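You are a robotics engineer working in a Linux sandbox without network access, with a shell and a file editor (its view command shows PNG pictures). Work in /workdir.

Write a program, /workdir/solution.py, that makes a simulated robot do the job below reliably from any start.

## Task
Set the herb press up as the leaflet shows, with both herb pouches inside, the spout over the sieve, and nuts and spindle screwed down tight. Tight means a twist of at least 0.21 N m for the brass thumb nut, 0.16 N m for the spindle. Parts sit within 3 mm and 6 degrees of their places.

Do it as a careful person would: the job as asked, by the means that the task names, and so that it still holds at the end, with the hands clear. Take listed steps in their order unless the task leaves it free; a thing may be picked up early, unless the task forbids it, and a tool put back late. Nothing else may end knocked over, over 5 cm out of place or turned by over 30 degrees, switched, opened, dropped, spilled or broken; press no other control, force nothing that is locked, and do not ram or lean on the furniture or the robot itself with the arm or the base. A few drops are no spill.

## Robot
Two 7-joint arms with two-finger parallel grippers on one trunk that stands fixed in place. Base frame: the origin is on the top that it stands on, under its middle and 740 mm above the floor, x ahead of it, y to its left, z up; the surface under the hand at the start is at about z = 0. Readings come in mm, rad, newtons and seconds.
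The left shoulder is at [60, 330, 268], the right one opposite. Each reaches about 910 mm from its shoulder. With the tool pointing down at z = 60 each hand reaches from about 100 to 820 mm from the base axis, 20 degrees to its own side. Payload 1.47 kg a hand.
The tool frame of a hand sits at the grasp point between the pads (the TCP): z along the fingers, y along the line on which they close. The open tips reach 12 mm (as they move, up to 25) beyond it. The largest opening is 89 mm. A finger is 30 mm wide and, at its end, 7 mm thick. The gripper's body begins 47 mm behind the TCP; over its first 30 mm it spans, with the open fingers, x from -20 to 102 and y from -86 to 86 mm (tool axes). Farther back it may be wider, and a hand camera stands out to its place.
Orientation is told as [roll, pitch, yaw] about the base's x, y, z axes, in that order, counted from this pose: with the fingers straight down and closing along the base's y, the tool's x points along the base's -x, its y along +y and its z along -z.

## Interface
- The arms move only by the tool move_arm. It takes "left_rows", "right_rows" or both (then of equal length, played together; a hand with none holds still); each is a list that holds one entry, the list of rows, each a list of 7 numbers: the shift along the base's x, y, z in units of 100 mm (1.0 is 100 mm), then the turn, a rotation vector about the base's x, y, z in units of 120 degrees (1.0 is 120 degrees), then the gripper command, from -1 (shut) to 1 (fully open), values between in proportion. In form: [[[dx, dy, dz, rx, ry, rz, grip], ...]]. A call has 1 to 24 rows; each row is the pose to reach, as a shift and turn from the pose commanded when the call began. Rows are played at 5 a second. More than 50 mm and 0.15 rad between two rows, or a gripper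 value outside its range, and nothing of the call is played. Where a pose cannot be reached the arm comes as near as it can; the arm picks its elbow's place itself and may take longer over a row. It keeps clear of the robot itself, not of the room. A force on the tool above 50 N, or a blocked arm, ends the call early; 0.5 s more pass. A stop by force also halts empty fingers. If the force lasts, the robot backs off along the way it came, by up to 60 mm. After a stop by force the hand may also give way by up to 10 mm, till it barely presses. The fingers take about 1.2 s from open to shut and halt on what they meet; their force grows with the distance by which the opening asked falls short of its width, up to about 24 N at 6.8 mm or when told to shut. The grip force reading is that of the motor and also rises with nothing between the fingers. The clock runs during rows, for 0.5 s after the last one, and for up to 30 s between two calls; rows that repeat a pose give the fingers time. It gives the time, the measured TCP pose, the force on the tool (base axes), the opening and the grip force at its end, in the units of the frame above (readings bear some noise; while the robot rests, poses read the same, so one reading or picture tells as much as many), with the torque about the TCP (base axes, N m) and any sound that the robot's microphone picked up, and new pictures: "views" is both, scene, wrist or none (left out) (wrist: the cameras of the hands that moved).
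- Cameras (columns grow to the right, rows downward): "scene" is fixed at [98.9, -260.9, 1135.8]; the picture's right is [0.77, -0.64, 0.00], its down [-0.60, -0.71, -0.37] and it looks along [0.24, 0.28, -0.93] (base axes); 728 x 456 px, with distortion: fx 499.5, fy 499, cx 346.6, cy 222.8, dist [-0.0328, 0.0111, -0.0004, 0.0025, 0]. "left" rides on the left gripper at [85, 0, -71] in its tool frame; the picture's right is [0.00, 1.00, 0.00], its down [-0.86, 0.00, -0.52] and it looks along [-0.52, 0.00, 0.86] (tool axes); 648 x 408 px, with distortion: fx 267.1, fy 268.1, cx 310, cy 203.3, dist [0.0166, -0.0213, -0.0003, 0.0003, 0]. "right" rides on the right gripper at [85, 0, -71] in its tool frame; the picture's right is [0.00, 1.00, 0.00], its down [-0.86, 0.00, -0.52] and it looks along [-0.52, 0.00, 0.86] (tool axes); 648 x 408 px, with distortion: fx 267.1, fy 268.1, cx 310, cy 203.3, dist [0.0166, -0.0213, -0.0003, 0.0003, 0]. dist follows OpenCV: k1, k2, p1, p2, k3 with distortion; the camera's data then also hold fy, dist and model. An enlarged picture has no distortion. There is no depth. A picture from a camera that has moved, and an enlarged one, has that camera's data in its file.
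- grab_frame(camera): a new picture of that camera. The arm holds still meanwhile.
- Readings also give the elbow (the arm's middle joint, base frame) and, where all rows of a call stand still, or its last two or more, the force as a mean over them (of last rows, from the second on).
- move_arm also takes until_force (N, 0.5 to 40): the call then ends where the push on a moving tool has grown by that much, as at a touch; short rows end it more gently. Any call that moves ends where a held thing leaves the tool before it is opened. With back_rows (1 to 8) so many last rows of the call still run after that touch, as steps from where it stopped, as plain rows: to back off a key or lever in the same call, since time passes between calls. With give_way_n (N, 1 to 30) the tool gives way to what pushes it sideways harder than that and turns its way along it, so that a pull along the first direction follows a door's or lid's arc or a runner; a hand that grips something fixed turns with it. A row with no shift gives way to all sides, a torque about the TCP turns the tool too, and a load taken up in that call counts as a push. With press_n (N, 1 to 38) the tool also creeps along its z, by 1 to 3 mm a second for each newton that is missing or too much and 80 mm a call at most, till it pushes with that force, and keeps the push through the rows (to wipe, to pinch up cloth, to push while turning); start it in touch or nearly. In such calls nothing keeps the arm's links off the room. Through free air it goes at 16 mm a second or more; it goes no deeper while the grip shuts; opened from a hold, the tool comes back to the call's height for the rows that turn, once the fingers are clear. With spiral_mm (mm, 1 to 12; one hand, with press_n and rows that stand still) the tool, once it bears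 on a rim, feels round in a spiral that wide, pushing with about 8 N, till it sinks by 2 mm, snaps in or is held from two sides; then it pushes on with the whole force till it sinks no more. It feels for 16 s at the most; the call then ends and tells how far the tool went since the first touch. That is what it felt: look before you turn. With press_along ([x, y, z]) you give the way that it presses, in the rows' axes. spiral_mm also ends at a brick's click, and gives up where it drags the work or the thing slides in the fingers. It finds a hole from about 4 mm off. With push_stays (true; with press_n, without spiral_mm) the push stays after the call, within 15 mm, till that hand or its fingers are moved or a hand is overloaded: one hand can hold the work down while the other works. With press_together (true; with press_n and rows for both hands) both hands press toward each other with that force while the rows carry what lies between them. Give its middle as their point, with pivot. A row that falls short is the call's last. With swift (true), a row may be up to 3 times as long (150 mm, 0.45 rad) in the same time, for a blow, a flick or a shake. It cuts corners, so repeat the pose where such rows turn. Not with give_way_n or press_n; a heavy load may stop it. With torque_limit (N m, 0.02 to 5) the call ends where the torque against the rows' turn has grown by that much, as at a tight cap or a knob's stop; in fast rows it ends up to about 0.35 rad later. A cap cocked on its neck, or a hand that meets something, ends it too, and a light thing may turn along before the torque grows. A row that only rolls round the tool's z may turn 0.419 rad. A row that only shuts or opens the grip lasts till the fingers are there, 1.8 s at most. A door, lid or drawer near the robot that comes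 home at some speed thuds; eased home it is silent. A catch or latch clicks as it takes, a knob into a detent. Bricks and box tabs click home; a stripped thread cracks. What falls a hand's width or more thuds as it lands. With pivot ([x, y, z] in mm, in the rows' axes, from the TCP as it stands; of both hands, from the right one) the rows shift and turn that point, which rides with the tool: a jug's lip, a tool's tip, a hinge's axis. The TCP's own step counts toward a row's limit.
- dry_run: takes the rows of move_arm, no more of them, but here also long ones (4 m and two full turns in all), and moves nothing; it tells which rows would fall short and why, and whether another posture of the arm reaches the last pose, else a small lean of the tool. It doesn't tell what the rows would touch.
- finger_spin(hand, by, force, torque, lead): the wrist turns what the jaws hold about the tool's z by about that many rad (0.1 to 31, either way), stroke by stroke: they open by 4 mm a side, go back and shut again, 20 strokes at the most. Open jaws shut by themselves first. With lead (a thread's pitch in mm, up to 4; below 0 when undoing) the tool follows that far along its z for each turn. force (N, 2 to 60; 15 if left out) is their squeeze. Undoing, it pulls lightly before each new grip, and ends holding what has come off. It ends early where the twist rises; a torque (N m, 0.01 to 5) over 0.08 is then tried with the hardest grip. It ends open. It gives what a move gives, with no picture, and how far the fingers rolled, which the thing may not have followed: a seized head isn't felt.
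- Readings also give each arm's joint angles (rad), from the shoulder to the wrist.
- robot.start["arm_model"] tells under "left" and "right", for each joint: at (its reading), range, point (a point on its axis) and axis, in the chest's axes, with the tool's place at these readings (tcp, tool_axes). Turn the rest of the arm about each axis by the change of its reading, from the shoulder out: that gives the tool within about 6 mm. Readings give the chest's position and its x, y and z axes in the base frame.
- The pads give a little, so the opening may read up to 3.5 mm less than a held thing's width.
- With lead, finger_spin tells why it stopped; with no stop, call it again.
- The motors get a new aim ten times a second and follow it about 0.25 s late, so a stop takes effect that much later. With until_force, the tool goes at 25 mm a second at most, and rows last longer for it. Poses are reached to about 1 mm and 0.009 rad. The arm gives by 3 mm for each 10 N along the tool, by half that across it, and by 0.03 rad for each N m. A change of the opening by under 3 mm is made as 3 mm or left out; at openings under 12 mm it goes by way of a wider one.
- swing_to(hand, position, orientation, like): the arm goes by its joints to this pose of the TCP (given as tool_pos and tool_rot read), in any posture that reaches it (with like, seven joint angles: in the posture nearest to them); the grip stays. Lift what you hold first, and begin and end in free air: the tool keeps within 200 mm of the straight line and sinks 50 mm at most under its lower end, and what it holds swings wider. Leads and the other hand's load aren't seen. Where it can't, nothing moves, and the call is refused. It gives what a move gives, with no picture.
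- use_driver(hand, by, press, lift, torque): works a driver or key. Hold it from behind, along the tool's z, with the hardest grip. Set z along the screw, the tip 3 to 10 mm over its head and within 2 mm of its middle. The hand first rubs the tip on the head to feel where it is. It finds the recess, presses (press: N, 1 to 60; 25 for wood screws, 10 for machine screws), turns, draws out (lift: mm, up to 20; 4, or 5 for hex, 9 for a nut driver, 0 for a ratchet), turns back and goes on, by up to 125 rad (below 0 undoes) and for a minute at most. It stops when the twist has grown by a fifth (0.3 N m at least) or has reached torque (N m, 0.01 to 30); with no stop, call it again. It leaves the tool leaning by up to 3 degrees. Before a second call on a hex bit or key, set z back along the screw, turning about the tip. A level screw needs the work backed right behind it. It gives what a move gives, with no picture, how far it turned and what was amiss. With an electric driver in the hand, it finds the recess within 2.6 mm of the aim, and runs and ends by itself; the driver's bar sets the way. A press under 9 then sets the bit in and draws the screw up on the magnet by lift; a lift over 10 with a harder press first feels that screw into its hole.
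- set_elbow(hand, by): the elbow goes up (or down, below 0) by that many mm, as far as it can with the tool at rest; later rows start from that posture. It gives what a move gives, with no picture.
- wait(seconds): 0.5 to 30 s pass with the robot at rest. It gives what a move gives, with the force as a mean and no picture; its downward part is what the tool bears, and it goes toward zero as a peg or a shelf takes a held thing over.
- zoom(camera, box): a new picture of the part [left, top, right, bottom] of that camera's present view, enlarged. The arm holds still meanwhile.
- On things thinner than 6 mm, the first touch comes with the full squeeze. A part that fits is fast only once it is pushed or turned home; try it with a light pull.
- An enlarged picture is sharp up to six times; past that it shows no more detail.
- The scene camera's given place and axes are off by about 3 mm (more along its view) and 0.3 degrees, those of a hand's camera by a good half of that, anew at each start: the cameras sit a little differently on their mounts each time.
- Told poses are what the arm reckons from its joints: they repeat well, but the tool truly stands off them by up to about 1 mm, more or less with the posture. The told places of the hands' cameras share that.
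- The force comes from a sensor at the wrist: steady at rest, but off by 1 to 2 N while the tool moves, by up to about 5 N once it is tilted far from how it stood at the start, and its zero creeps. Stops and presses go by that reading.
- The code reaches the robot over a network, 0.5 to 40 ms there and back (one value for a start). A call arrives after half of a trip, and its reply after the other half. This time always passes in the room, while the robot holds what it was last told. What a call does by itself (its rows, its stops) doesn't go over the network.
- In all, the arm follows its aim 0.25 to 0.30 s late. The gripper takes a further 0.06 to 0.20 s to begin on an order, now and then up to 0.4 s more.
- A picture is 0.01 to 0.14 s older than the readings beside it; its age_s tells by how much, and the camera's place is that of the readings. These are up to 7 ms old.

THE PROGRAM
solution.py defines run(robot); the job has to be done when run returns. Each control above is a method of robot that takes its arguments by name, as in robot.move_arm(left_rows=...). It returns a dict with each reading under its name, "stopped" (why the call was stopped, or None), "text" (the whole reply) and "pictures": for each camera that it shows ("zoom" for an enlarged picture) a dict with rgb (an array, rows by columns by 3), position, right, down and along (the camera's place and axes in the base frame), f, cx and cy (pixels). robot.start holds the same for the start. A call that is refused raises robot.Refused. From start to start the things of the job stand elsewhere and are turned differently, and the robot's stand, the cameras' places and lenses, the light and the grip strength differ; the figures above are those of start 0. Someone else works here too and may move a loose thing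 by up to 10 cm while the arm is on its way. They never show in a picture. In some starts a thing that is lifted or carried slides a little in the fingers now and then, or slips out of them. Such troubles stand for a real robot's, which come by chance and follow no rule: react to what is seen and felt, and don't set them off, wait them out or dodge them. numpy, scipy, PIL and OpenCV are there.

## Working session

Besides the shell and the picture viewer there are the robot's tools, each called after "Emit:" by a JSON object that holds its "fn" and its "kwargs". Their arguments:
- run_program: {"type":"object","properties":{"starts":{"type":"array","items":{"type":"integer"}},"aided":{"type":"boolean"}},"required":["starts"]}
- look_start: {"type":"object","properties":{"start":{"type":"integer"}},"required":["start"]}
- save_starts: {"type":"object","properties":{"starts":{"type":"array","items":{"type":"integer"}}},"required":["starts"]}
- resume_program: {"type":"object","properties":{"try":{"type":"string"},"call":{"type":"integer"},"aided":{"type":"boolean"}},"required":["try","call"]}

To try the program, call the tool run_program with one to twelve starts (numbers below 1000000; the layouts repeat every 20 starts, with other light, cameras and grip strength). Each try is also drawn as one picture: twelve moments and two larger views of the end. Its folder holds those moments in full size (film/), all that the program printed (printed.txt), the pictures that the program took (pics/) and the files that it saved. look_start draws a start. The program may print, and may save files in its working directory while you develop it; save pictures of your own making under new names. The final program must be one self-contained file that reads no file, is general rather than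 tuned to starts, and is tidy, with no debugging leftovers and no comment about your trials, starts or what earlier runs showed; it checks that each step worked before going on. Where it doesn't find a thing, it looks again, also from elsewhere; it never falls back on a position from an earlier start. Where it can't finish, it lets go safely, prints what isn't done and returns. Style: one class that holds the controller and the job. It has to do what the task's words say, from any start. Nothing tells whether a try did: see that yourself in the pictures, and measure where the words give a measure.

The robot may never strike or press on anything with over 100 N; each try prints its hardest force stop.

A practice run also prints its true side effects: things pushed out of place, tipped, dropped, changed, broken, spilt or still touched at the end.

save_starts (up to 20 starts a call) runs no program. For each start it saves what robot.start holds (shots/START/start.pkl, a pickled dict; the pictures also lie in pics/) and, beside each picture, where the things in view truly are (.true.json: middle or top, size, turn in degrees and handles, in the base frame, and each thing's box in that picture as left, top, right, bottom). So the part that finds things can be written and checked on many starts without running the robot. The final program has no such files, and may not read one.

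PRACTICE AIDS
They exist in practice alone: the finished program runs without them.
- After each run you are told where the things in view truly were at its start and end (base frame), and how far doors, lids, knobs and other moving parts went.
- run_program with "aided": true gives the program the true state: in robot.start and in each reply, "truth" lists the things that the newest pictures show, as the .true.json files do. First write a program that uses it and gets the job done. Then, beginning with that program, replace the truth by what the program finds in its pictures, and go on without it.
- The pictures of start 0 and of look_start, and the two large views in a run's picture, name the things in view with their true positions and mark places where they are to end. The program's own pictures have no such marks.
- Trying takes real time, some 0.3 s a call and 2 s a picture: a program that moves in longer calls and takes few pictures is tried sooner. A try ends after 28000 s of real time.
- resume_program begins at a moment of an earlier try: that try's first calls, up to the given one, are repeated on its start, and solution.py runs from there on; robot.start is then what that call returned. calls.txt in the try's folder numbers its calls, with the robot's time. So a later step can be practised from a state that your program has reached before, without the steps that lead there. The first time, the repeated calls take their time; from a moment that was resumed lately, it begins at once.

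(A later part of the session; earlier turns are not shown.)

```bash
cd /workdir; cat src/00_head.py src/10_vision.py
```

```text
import functools
import itertools
from types import SimpleNamespace as Rec

import cv2
import numpy as np
from scipy import ndimage
from scipy.spatial.transform import Rotation

HANDS = ("left", "right")
OTHER = {"left": "right", "right": "left"}
UP = np.array([0.0, 0.0, 1.0])
DOWNWARD = np.diag([-1.0, 1.0, -1.0])       # tool axes at roll = pitch = yaw = 0
FULL_OPENING = 89.0

# Balls that cover the right arm with all joints at zero: link, x, y, z from the shoulder, radius.
# The left arm is its mirror image.
ARM_BALLS = np.array([
    (0, 0, 0, -230, 62), (0, 0, 0, -160, 52), (1, 0, 0, -80, 52), (1, 0, 15, 0, 60),
    (2, 0, 85, 0, 60), (2, 0, 85, 60, 54), (2, 0, 55, 125, 58), (2, 0, 0, 150, 54), (2, 0, 0, 195, 50),
    (3, 25, 0, 245, 52), (3, 52, 5, 293, 60), (4, 52, -85, 293, 56), (4, 25, -85, 345, 50),
    (4, -10, -50, 400, 56), (4, -25, 0, 420, 52), (4, -25, 0, 470, 47), (5, -25, -15, 520, 48),
    (5, -25, -55, 575, 44), (5, -25, -60, 635, 46), (6, -25, 0, 635, 50), (6, -101, 0, 625, 50),
    (6, -101, 0, 690, 42)], float)
HAND_BALLS = np.array([(0, 0, -90, 90), (0, 0, -20, 70), (85, 0, -85, 40)], float)
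PARKED_BALLS = np.array([(0, 0, -230, 62), (0, 0, -160, 52), (0, 0, -80, 52), (0, 0, 0, 135), (0, 0, 110, 125)], float)
ARM_MARGIN = 14.0
WRIST_ROLL = 2.8
SWIVELS = (0.0, 0.45, -0.45, 0.9, -0.9)
TRAVEL_FLOOR = 50.0                         # swings pass over loose parts, wherever these may have been put


def require(condition, complaint):
    if not condition:
        raise RuntimeError(complaint)


def turn(vector):
    """Rotation matrix of a rotation vector."""
    return Rotation.from_rotvec(vector).as_matrix()


def yawed(angle):
    return turn(UP * angle)


def turn_between(first, second):
    """Rotation vector that takes the first axes to the second."""
    return Rotation.from_matrix(second @ np.swapaxes(first, -1, -2)).as_rotvec()


def pose(axes, origin):
    matrix = np.eye(4)
    matrix[:3, :3], matrix[:3, 3] = axes, origin
    return matrix


def heading(matrix):
    return np.arctan2(matrix[1, 0], matrix[0, 0])


def lean(matrix):
    """Angle between the z axis and the vertical."""
    return np.arccos(np.clip(matrix[2, 2], -1, 1))


def shifted(matrix, shift):
    return pose(matrix[:3, :3], matrix[:3, 3] + shift)


def apply(matrix, points):
    return np.asarray(points, float) @ matrix[:3, :3].T + matrix[:3, 3]


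def box(xs, ys, zs, frame=np.eye(4)):
    spans = np.array([xs, ys, zs], float)
    return Rec(round=False, bore=0, frame=frame @ pose(np.eye(3), spans.mean(1)), half=np.ptp(spans, axis=1) / 2)


def cylinder(radius, zs, x=0, y=0, bore=0, frame=np.eye(4)):
    solid = box((x - radius, x + radius), (y - radius, y + radius), zs, frame)
    solid.round, solid.bore = True, bore
    return solid


def placed(matrix, solids):
    return [Rec(**{**vars(solid), "frame": matrix @ solid.frame}) for solid in solids]


def distance_to(solid, points):
    """Signed distance of points from a box or cylinder."""
    local = np.abs((points - solid.frame[:3, 3]) @ solid.frame[:3, :3])
    x, y, z = local[..., 0], local[..., 1], local[..., 2] - solid.half[2]
    if solid.round:
        radius = np.hypot(x, y)
        x = np.maximum(radius - solid.half[0], solid.bore - radius if solid.bore else -np.inf)
        return np.hypot(np.maximum(x, 0), np.maximum(z, 0)) + np.minimum(np.maximum(x, z), 0)
    x, y = x - solid.half[0], y - solid.half[1]
    outside = np.sqrt(np.maximum(x, 0) ** 2 + np.maximum(y, 0) ** 2 + np.maximum(z, 0) ** 2)
    return outside + np.minimum(np.maximum(np.maximum(x, y), z), 0)


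def ball_gap(first, first_radii, second, second_radii):
    """The least gap between two sets of balls, for each row of such sets."""
    squares = (first ** 2).sum(-1)[..., None] + (second ** 2).sum(-1)[..., None, :] - 2 * first @ np.swapaxes(second, -1, -2)
    return (np.sqrt(np.abs(squares)) - np.reshape(first_radii, (-1, 1)) - second_radii).min((-1, -2))


def surface_points(solid, step):
    """Points on the edges and faces of a solid, about step apart."""
    ticks = [np.linspace(-h, h, int(np.ceil(2 * h / step)) + 1) for h in solid.half]
    if solid.round:
        angles = np.linspace(0, 2 * np.pi, max(8, 3 * len(ticks[0])), endpoint=False)
        points = np.array([(solid.half[0] * np.cos(a), solid.half[0] * np.sin(a), z)
                           for a in angles for z in ticks[2]])
    else:
        points = np.array(list(itertools.product(*ticks)))
        points = points[np.isclose(np.abs(points), solid.half).any(1)]
    return apply(solid.frame, points)


def tip_reach(opening):
    """How far the finger tips stand beyond the TCP: they swing on 55 mm links."""
    return np.sqrt(55.0 ** 2 - (opening / 2 - 9) ** 2) - 30.0


def hand_solids(opening):
    """The hand in tool axes; the two finger ends come first."""
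    inner, tip = opening / 2, tip_reach(opening)
    layers = [(15, inner, inner + 7, tip - 12, tip), (15, inner, inner + 14, tip - 45, tip - 12),
              (19, inner / 2, inner + 26, -60, tip - 45), (10, 40, inner / 2 + 64, -88, -42)]
    fingers = [box((-x, x), (side * y0, side * y1), (z0, z1)) for x, y0, y1, z0, z1 in layers for side in (1, -1)]
    return fingers + [box((-21, 21), (-54, 54), (-78, -47)), box((-32, 32), (-52, 52), (-150, -78)),
                      cylinder(42, (-180, -120)), box((-62, -30), (-19, 19), (-126, -90)),
                      box((74, 114), (-17, 17), (-104, -62)), box((30, 80), (-8, 8), (-140, -90))]


@functools.cache
def hand_points(opening):
    return [surface_points(solid, 11 if i < 4 else 24) for i, solid in enumerate(hand_solids(opening))]


# ---------------------------------------------------------------------- models and pictures

def strokes(points, directions):
    """Edge points, each with a second point a little farther along the edge."""
    return np.stack([points, points + 0.1 * directions / np.linalg.norm(directions, axis=-1, keepdims=True)])


def ring(radius, z, x=0, y=0, lobes=0.0):
    angles = np.linspace(0, 2 * np.pi, int(np.clip(2.6 * radius, 14, 90)), endpoint=False) + [[0], [1e-3]]
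    radii = radius + lobes * np.cos(6 * angles)
    points = np.stack([x + radii * np.cos(angles), y + radii * np.sin(angles), np.full_like(angles, z)], -1)
    return strokes(points[0], points[1] - points[0])


def line(start, end):
    span = np.subtract(end, start)
    count = int(np.clip(np.linalg.norm(span) / 3, 2, 30))
    return strokes(start + span * ((np.arange(count) + 0.5) / count)[:, None], span)


def rectangle(xs, ys, z):
    corners = [(xs[0], ys[0], z), (xs[1], ys[0], z), (xs[1], ys[1], z), (xs[0], ys[1], z)]
    return np.hstack([line(corners[i - 1], corners[i]) for i in range(4)])


def chord(start, ray, radius):
    """Where rays enter and leave an endless cylinder about the z axis."""
    a, b = (ray[:, :2] ** 2).sum(1) + 1e-12, (start[:, :2] * ray[:, :2]).sum(1)
    square = b * b - a * ((start[:, :2] ** 2).sum(1) - radius ** 2)
    half = np.where(square > 0, np.sqrt(np.abs(square)) / a, -np.inf)
    return -b / a - half, -b / a + half


def hidden(solids, points, eye, grow):
    """Which points the solids, grown by so much, hide from the eye."""
    result = np.zeros(len(points), bool)
    for solid in solids:
        start, ray = (points - solid.frame[:3, 3]) @ solid.frame[:3, :3], (eye - points) @ solid.frame[:3, :3]
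        half = solid.half + grow
        cuts = (np.array([-half, half])[:, None] - start) / (ray + 1e-12)
        near, far = np.maximum(cuts.min(0).max(1), 0), np.minimum(cuts.max(0).min(1), 1)
        if solid.round:
            first, last = chord(start, ray, half[0])
            near, far = np.maximum(near, first), np.minimum(far, last)
        if solid.bore:
            first, last = chord(start, ray, solid.bore - grow)
            far[(first <= near) & (last >= far)] = -1
        result |= near < far
    return result


def camera_pose(picture):
    axes = np.array([picture[key] for key in ("right", "down", "along")]).T
    return pose(Rotation.from_matrix(axes).as_matrix(), picture["position"])


def make_shot(picture, mount):
    """A picture with its camera, its colours (brightness, red, yellow) and the directions of its edges."""
    rgb = picture["rgb"].astype(np.float32)
    image = cv2.GaussianBlur(np.log(rgb + 25), (0, 0), 0.9)
    colour = np.log(cv2.GaussianBlur(rgb, (0, 0), 0.8) + 10) @ np.float32([[1 / 3, 1, 0], [1 / 3, -1, 1], [1 / 3, 0, -1]])
    grey = (np.abs(colour[..., 1]) < 0.17) & (np.abs(colour[..., 2] - 0.05) < 0.22) & (colour[..., 0] > 4.2)
    colour -= np.median(colour[grey][::7], axis=0) if grey.sum() > 1000 else np.float32([5, 0, 0.05])
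    gx, gy = (cv2.Sobel(image, cv2.CV_32F, *order, scale=1 / 8) for order in ((1, 0), (0, 1)))
    power = (gx * gx + gy * gy).sum(2)
    field = np.dstack([(gx * gx - gy * gy).sum(2), 2 * (gx * gy).sum(2)])
    soft = sum((cv2.GaussianBlur(slope, (0, 0), 3) ** 2).sum(2) for slope in (gx, gy))
    sharp = (power - soft).clip(0) / (power + 5 * np.median(power) + 6e-5)
    field *= (sharp / (power + 1e-9))[..., None]
    areas = [(-2 * colour[..., 0] - 0.9).clip(0, 1), cv2.GaussianBlur((np.sqrt(power) / 0.12).clip(0, 1) * sharp, (0, 0), 1.2)]
    told = camera_pose(picture)
    return Rec(told=told, camera=told @ mount, focal=picture["f"], centre=np.array([picture["cx"], picture["cy"]]),
               size=np.array(image.shape[1::-1]), image=image, colour=colour, field=field, areas=areas)


def project(shot, points):
    local = (points - shot.camera[:3, 3]) @ shot.camera[:3, :3]
    return local[..., :2] / np.maximum(local[..., 2:], 1e-3) * shot.focal + shot.centre


def in_view(shot, points, screens=()):
    pixels = project(shot, points)
    seen = ((pixels > 2) & (pixels < shot.size - 3)).all(1)
    seen[seen] = ~hidden([*shot.screens, *screens], points[seen], shot.camera[:3, 3], 0.8)
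    return seen


def sample(image, pixels):
    """Values of the image at a table of pixels."""
    return np.concatenate([cv2.remap(image, part, None, cv2.INTER_LINEAR)
                           for part in np.array_split(pixels.astype(np.float32), len(pixels) // 30000 + 1)])


def visible_edges(shot, shape, place, screens=()):
    """The shape's edges that show in the picture, and what share they are of those that face the camera."""
    eye = apply(np.linalg.inv(place), shot.camera[:3, 3])
    edges = list(shape.edges)
    for solid in shape.sides:
        x, y, _ = apply(np.linalg.inv(solid.frame), eye)
        radius, _, half = solid.half
        for sign in (1, -1) if np.hypot(x, y) > radius else ():
            angle = np.arctan2(y, x) + sign * np.arccos(radius / np.hypot(x, y))
            x0, y0 = radius * np.cos(angle), radius * np.sin(angle)
            edges.append(apply(solid.frame, line((x0, y0, -half), (x0, y0, half))))
    edges = np.hstack(edges)
    edges = edges[:, ~hidden(shape.solids, edges[0], eye, -0.35)]
    seen = in_view(shot, apply(place, edges[0]), screens)
    return edges[:, seen], seen.mean()


def edge_score(shot, edges, shifts, blur=0.0):
    """How well the picture's edges follow these (-1 to 1), for each shift of them; blur is in mm."""
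    first, second = project(shot, edges)
    angle = 2 * np.arctan2(*(second - first).T[::-1])
    spread = blur * shot.focal / np.linalg.norm(edges[0].mean(0) - shot.camera[:3, 3])
    field = cv2.GaussianBlur(shot.field, (0, 0), spread) if spread > 1 else shot.field
    values = sample(field, project(shot, edges[0] + shifts[:, None]))
    return -(values[..., 0] * np.cos(angle) + values[..., 1] * np.sin(angle)).mean(1)


def colour_score(shot, shape, points):
    """How well the picture has the shape's colour (0 to 1) at each row of points."""
    values = sample(shot.colour, project(shot, points))
    outside = np.maximum(shape.colour[0] - values, values - shape.colour[1]).clip(0) / [0.2, 0.05, 0.08]
    return np.exp(-(outside ** 2).sum(2)).mean(1)


def area_score(shot, shape, place, shifts, screens):
    """How dark and how ribbed the picture is where the shape is so (0 to 1), for each shift."""
    total = np.zeros(len(shifts))
    for image, (points, covers) in zip(shot.areas, shape.areas):
        points = apply(place, points)
        seen = in_view(shot, points, [*screens, *placed(place, covers)])
        values = sample(image, project(shot, points + shifts[:, None]))
        total += np.where(seen, values, 0.5).mean(1) / 2
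    return total


def grid(reach, step):
    """Shifts along x, y and z within the given reach for each."""
    ticks = [np.arange(-(r // step), r // step + 1) * step for r in reach]
    return np.stack(np.meshgrid(*ticks, indexing="ij"), -1).reshape(-1, 3)


def search(shot, shape, places, reach, step, screens=()):
    """The best of the places, each tried all over a grid."""
    shifts, best, best_score = grid(reach, step), places[0], -np.inf
    for place in places:
        edges, _ = visible_edges(shot, shape, place, screens)
        if edges.shape[1] > 10:
            scores = edge_score(shot, apply(place, edges), shifts, step / 3)
            scores += area_score(shot, shape, place, shifts, screens)
            if scores.max() > best_score:
                best, best_score = shifted(place, shifts[scores.argmax()]), scores.max()
    return best


def nearest_edges(shot, edges, reach):
    """For each edge point: its normal in the picture, how far off the picture's edge lies and if there is one."""
    first, second = project(shot, edges)
    along = (second - first) / np.linalg.norm(second - first, axis=1, keepdims=True).clip(1e-9)
    normal = along[:, ::-1] * [1, -1]
    ticks = np.arange(-reach - 1, reach + 1.1, 0.5)
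    across = first[:, None] + ticks[:, None] * normal[:, None]
    profile = sum(sample(shot.image, across + side * along[:, None]) for side in (-1.5, 0, 1.5)) / 3
    slope = np.linalg.norm(profile[:, 2:] - profile[:, :-2], axis=2)
    before, middle, after, ticks = slope[:, :-2], slope[:, 1:-1], slope[:, 2:], ticks[2:-2]
    worth = ((middle >= before) & (middle > after)) * np.minimum(middle, 0.08) * np.exp(-1.4 * (ticks / reach) ** 2)
    pick = np.arange(len(first)), worth.argmax(1)
    bend = np.minimum(before[pick] - 2 * middle[pick] + after[pick], -1e-9)
    found = (worth[pick] > 0) & (middle[pick] > 0.016)
    return normal, np.where(found, ticks[pick[1]] + 0.25 * (before[pick] - after[pick]) / bend, 0), found


def fit(shots, shape, place, spread, screens=(), mount_spread=(1e-4,) * 6, pivot=None):
    """Fit the shape's place to the pictures' edges; spread is how far it may be off: x, y, z, turns about the pivot.

    With mount_spread the camera's seat on the hand is fitted as well, and the shots' cameras follow it.
    """
    middle = apply(place, shape.middle) if pivot is None else pivot
    prior = 1 / np.array([*spread, *mount_spread]) ** 2
    start, cameras, change = place, [shot.camera for shot in shots], np.zeros(12)
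    for reach in (5, 3.5, 2.5, 2, 1.5):
        rates, misses = [np.zeros((0, 12))], [np.zeros(0)]
        for shot in shots:
            edges = apply(place, visible_edges(shot, shape, place, screens)[0])
            if edges.shape[1]:
                normal, offset, found = nearest_edges(shot, edges, reach)
                local = apply(np.linalg.inv(shot.camera), edges[0])
                push = np.column_stack([normal, -(normal * local[:, :2]).sum(1) / local[:, 2]])
                push *= shot.focal / local[:, 2:]
                world = push @ shot.camera[:3, :3].T
                rates.append(np.hstack([world, np.cross(edges[0] - middle, world), -push, -np.cross(local, push)])[found])
                misses.append(offset[found])
        rates, misses, step = np.vstack(rates), np.concatenate(misses), np.zeros(12)
        for _ in range(6):
            weights = 0.3 / (1 + ((misses - rates @ step) / (reach / 2.5)) ** 2) ** 2
            step = np.linalg.solve(rates.T @ (rates * weights[:, None]) + np.diag(prior),
                                   rates.T @ (weights * misses) - prior * change)
        change += step
        axes = turn(change[3:6])
        place = pose(axes, middle + change[:3] - axes @ middle) @ start
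        for shot, camera in zip(shots, cameras):
            shot.camera = camera @ pose(turn(change[9:]), change[6:9])
    return place


def judge(shot, shape, place, screens=()):
    """How well the picture bears out the shape at that place (0 to 1), and how much of it is in view."""
    edges, share = visible_edges(shot, shape, place, screens)
    if edges.shape[1] < 12:
        return 0.0, 0.0
    edges = apply(place, edges)
    still = np.zeros((1, 3))
    score = np.sqrt(nearest_edges(shot, edges, 1.5)[2].mean() * edge_score(shot, edges, still)[0].clip(0))
    if shape.areas:
        score = (score + area_score(shot, shape, place, still, screens)[0]) / 1.8
    return float(score), share
```

```bash
cd /workdir; cat src/12_shapes.py
```

```text
def tipped(bounds, middle, tilt):
    """The place of a thing that rests on the bench tipped by the tilt, with its middle over the origin."""
    axes = turn([0, -tilt, 0]) @ yawed(np.pi / 2 if tilt else 0)
    return pose(axes, -(axes @ middle) * [1, 1, 0] - (bounds @ axes[2]).min() * UP) if tilt else np.eye(4)


def make_shape(solids, edges, sides=None, colour=None, patch=None, turns=0, tilts=(0,), perches=(), areas=(),
               middle=None, marks=None):
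    """A thing's model, standing upright on the origin.

    solids hide and obstruct; edges, and the outlines of the round sides, are what pictures show of it;
    areas, if given, are points that look dark and points that look ribbed, each with what may cover them.
    Its colour shows along the patch. It looks the same after each whole turn / turns (0: after any turn).
    It can rest on the bench at the tilts (degrees, the usual one first), and on the wooden block at the perches.
    marks, if given, are edges that only one of its two faces has.
    """
    bounds = np.vstack([surface_points(solid, 10) for solid in solids])
    middle = (bounds.min(0) + bounds.max(0)) / 2 if middle is None else middle
    return Rec(solids=solids, edges=edges, sides=[s for s in solids if s.round] if sides is None else sides,
               colour=np.array(colour, float), patch=patch, turns=turns, perches=perches, areas=areas, middle=middle,
               marks=marks, bounds=bounds, rests=[tipped(bounds, middle, tilt) for tilt in np.radians(tilts)])


# Lowest and highest brightness, redness and yellowness, against the bench.
GREY = (-0.5, -0.08, -0.13), (0.8, 0.04, 0.04)
WHITE = (-0.05, -0.06, -0.10), (1.2, 0.05, 0.04)
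BLACK = (-2.5, -0.10, -0.16), (-0.68, 0.05, 0.04)
RED = (-1.1, 0.45, -0.15), (0.2, 1.6, 0.25)
OLIVE = (-0.65, 0.06, 0.20), (0.05, 0.13, 0.36)
BRASS = (-0.8, 0.10, 0.55), (0.7, 0.32, 1.3)
GREEN = (-1.0, -0.55, 0.02), (-0.1, -0.22, 0.20)

POST_Y, BEAKER_X = 68.0, -79.4
SPOUT = pose(turn([0, np.pi / 2 + 0.19, 0]), [46, 0, 10])
LUGS = [pose(yawed(np.pi / 6 + k * np.pi / 3), [0, 0, 0]) for k in range(6)]
LOBES = [cylinder(5, (71.5, 86.5), 20.8 * np.cos(k * np.pi / 3), 20.8 * np.sin(k * np.pi / 3)) for k in range(6)]
SHANK = cylinder(5.5, (2, 71.5))
BOARD = pose(turn([0, 0.484, 0]), [0, 0, 0])

# What to keep clear of, from the press: the back wall, the left wall, the display stand and its steps.
ROOM = [box((353, 900), (-2000, 2000), (0, 2000)), box((-2000, 900), (600, 1200), (0, 2000)),
        box((-130, 110), (-1500, -488), (0, 22)), box((80, 110), (-1500, -488), (0, 90)),
        box((-130, 110), (-1500, -545), (0, 160))]

FIXTURES = {"leaflet": Rec(near=(150, -270, 0), reach=(60, 90, 0)), "block": Rec(near=(90, -290, 0), reach=(45, 45, 0))}


def raised(height):
    return pose(np.eye(3), height * UP)


SHAPES = {
    "frame": make_shape(
        [box((-110, 55), (-88, 88), (0, 12)), cylinder(47.3, (12, 64.5)), cylinder(52, (57, 69), bore=48),
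         cylinder(27, (12, 18), x=BEAKER_X, bore=24),
         *(cylinder(radius, zs, y=y) for y in (POST_Y, -POST_Y) for radius, zs in ((8, (12, 165)), (3.8, (165, 190))))],
        [ring(52.1, 68.9), ring(48.4, 68.9), ring(47.2, 64.9), rectangle((-110, 55), (-88, 88), 12),
         ring(27, 17.8, x=BEAKER_X), ring(24.1, 17.6, x=BEAKER_X), ring(23.1, 14.1, x=BEAKER_X),
         *(ring(radius, z, y=y) for y in (POST_Y, -POST_Y) for radius, z in ((8, 165), (3, 190)))],
        sides=[cylinder(radius, zs, y=y) for y in (POST_Y, -POST_Y) for radius, zs in ((8, (30, 165)), (3.8, (167, 188)))],
        colour=GREEN, patch=ring(40, 64), turns=1),
    "block": make_shape(
        [box((-20, 20), (-25, 125), (0, 30))],
        [ring(7, 30), *(rectangle((-20, 20), (-25, 125), z) for z in (0, 29.5)),
         *(line((x, y, 0), (x, y, 30)) for x in (-20, 20) for y in (-25, 125))]),
    "leaflet": make_shape(
        [box((0, 3), (-210, 210), (0, 300), BOARD), box((60, 200), (-210, 210), (0, 110))],
        [apply(BOARD, line((0, y0, z0), (0, y1, z1))) for y0, z0, y1, z1 in
         ((-210, 3.5, 0, 3.5), (0, 3.5, 210, 3.5), (-210, 3, -210, 150), (210, 3, 210, 150),
          (-84, 14, -84, 85), (-157, 14, -157, 85), (-84, 85, -157, 85))]),
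    "beaker": make_shape(
        [cylinder(22, (0, 36), bore=19.3), cylinder(20, (0, 2.5))], [ring(22, 36), ring(19.3, 36), ring(22, 2), ring(20.6, 0)],
        sides=[cylinder(22, (0, 36))], colour=WHITE, patch=ring(20.6, 36), tilts=(0, 90, 180)),
    "sieve": make_shape(
        [cylinder(23.4, (9, 21), bore=20.8), cylinder(20.8, (9, 12), bore=15.4), cylinder(17.5, (0, 9))],
        [ring(23.4, 21), ring(20.8, 21), ring(23.4, 9.9), ring(15.4, 12), ring(17.2, 0), ring(15.8, 0)],
        sides=[cylinder(23.4, (9, 21))],
        colour=RED, patch=ring(22, 21), tilts=(0, 90, 180)),
    "pan": make_shape(
        [cylinder(46, (0, 24), bore=43.25), cylinder(43.25, (0, 3)), cylinder(4, (0, 31), frame=SPOUT)],
        [ring(45.95, 24), ring(43.3, 24), ring(46, 0.5), ring(2.9, 9.3), apply(SPOUT, ring(4, 31)),
         *(apply(lug, rectangle((31, 34), (-3.5, 3.5), 8.2)) for lug in LUGS)],
        sides=[cylinder(46, (0, 24))] + 3 * [cylinder(4, (2, 31), frame=SPOUT)],
        colour=GREY, patch=ring(44.6, 24), turns=1),
    "disc": make_shape(
        [cylinder(24.5, (0, 9), bore=3.6)], [ring(24.4, 8.8), ring(24.45, 1), ring(3.6, 8.9)],
        colour=BLACK, patch=ring(21, 9), tilts=(0, 90, 180), marks=np.hstack([ring(r, 9) for r in (10.8, 15.8, 20.8)])),
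    "sleeve": make_shape(
        [cylinder(29, (0, 62), bore=25.9)], [ring(29, 62), ring(25.9, 62), ring(29, 0.2)],
        colour=GREY, patch=ring(27.3, 62), tilts=(0, 90)),
    "pouch": make_shape(
        [cylinder(23.1, (2, 17.5))], [ring(22.9, 17.5), ring(22.9, 2)], colour=OLIVE, patch=ring(18, 20),
        tilts=(0, 90)),
    "plunger": make_shape(
        [cylinder(25, (0, 7.5)), cylinder(11, (7.5, 36))], [ring(25, 7.5), ring(25, 0.8), ring(10.3, 36)],
        colour=WHITE, patch=ring(20, 7.5), tilts=(0, 116.5, 180)),
    "crossbar": make_shape(
        [box((-14, 14), (-85, 85), (0, 16))],
        [ring(12.1, 16), ring(6.35, 16), rectangle((-14, 14), (-85, 85), 16), rectangle((-14, 14), (-85, 85), 0),
         ring(4.5, 16, y=POST_Y), ring(4.5, 16, y=-POST_Y)],
        colour=GREEN, patch=ring(15, 16), turns=2),
    "nut": make_shape(
        [cylinder(14.7, (5, 16), bore=4.35), cylinder(9, (0, 5), bore=4.35)],
        [ring(14.35, 15.8), ring(14.7, 5.2), ring(4.35, 16), ring(9, 0)], marks=ring(9, 0),
        sides=[cylinder(14.7, (5, 15))], colour=BRASS, patch=ring(11, 16), tilts=(0, 90, 180), perches=(raised(30),)),
    "spindle": make_shape(
        [SHANK, cylinder(21.3, (71.5, 86.5)), *LOBES], [ring(23.4, 86.5, lobes=2.2), ring(23.6, 71.2, lobes=2.2)] + 2 * [ring(5.3, 1)],
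        sides=[SHANK, *LOBES], colour=BLACK, patch=ring(11, 79), turns=1,
        areas=((np.vstack([ring(21.5, z, lobes=2)[0, ::2] for z in (71, 87)]), []),
               (line((0, 0, 0), (0, 0, 56))[0], [cylinder(23, (70, 88))])),
        tilts=(90, 180), perches=(raised(4),), middle=79 * UP),
}


def patch_of(kind, place):
    """Points at which a thing at that place shows its colour, whichever way it heads."""
    shape = SHAPES[kind]
    return apply(place, shape.patch[0] if abs(place[2, 2]) > 0.9 or shape.turns else ring(4, 0)[0] + shape.middle)


def sightings(shot, kind, rest, spots, screens, most=4):
    """Where the picture shows something like this kind of thing, resting so on one of the spots."""
    shape, found, standing = SHAPES[kind], [], abs(rest[2, 2]) > 0.9
    patch = patch_of(kind, rest)
    patch, spots = patch[::len(patch) // 12], spots[in_view(shot, spots + patch.mean(0))]
    for points, least in ((patch[::3], 0.2), (patch, 0.5)):
        scores = colour_score(shot, shape, points + spots[:, None]) if len(spots) else np.zeros(0)
        spots, scores = spots[scores > least], scores[scores > least]
    if len(spots) and kind != "spindle":
        if standing:
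            rim = shape.edges[0] if rest[2, 2] > 0 else min(shape.edges, key=lambda edge: edge[0, 0, 2])
            lines = edge_score(shot, apply(rest, rim[:, ::2]), spots, 1.2)
        else:
            around = apply(rest, shape.middle) + grid((27, 27, 0), 6)
            lines = 4 * sample(cv2.GaussianBlur(shot.areas[1], (0, 0), 3), project(shot, around + spots[:, None])).mean(1)
        spots, scores = spots[lines > 0.15], (scores + lines)[lines > 0.15]
    for _ in range(most):
        if not len(spots):
            break
        gaps = np.linalg.norm(spots - spots[scores.argmax()], axis=1)
        spot = spots[(gaps < 22) & (scores > scores.max() - 0.12)].mean(0)
        spots, scores = spots[gaps > 30], scores[gaps > 30]
        if not in_view(shot, patch + spot, screens).any():
            continue
        near = [solid for solid in screens if hidden([solid], spot[None], shot.camera[:3, 3], 130)[0]]
        place, heads = shifted(rest, spot), shape.turns or not standing
        if heads:
            angles = np.arange(0, 2 * np.pi / (6 if standing and kind == "spindle" else heads), 0.09)
            reach = 12 if kind == "spindle" else 3 if standing else 21
            place = search(shot, shape, [pose(yawed(a), spot) @ rest for a in angles], (reach, reach, 0), 3,
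                           near if shape.areas else ())
        place = search(shot, shape, [place], (6, 6, 0), 1.5, near)
        tilt = 0.1 if kind == "spindle" else 0.002
        place = fit([shot], shape, place, (5, 5, 0.7, tilt, tilt, 0.1 if heads else 1e-4), near)
        score, share = judge(shot, shape, place, near)
        tint = colour_score(shot, shape, patch_of(kind, place)[None])[0]
        if share > 0.5:
            found.append(Rec(kind=kind, place=place, eye=shot.camera[:3, 3],
                             score=score * min(1, 0.5 + 0.7 * tint) * (0.6 + 0.4 * share)))
    return found


def overlaps(sighting, kind, place):
    """Whether the sighting lay inside a thing of that kind at that place, or mostly on it as its camera saw it."""
    rays = apply(sighting.place, SHAPES[sighting.kind].patch[0]) - sighting.eye
    ground = sighting.eye - rays * sighting.eye[2] / rays[:, 2:]
    solids = [Rec(**{**vars(solid), "bore": 0}) for solid in placed(place, SHAPES[kind].solids)]
    middle = apply(sighting.place, SHAPES[sighting.kind].middle) * [1, 1, 0] + (place[2, 3] + 3) * UP
    return hidden(solids, ground, sighting.eye, 3).mean() > 0.5 or min(distance_to(s, middle) for s in solids) < 5


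def kind_of(name):
    return name.split()[0]
```

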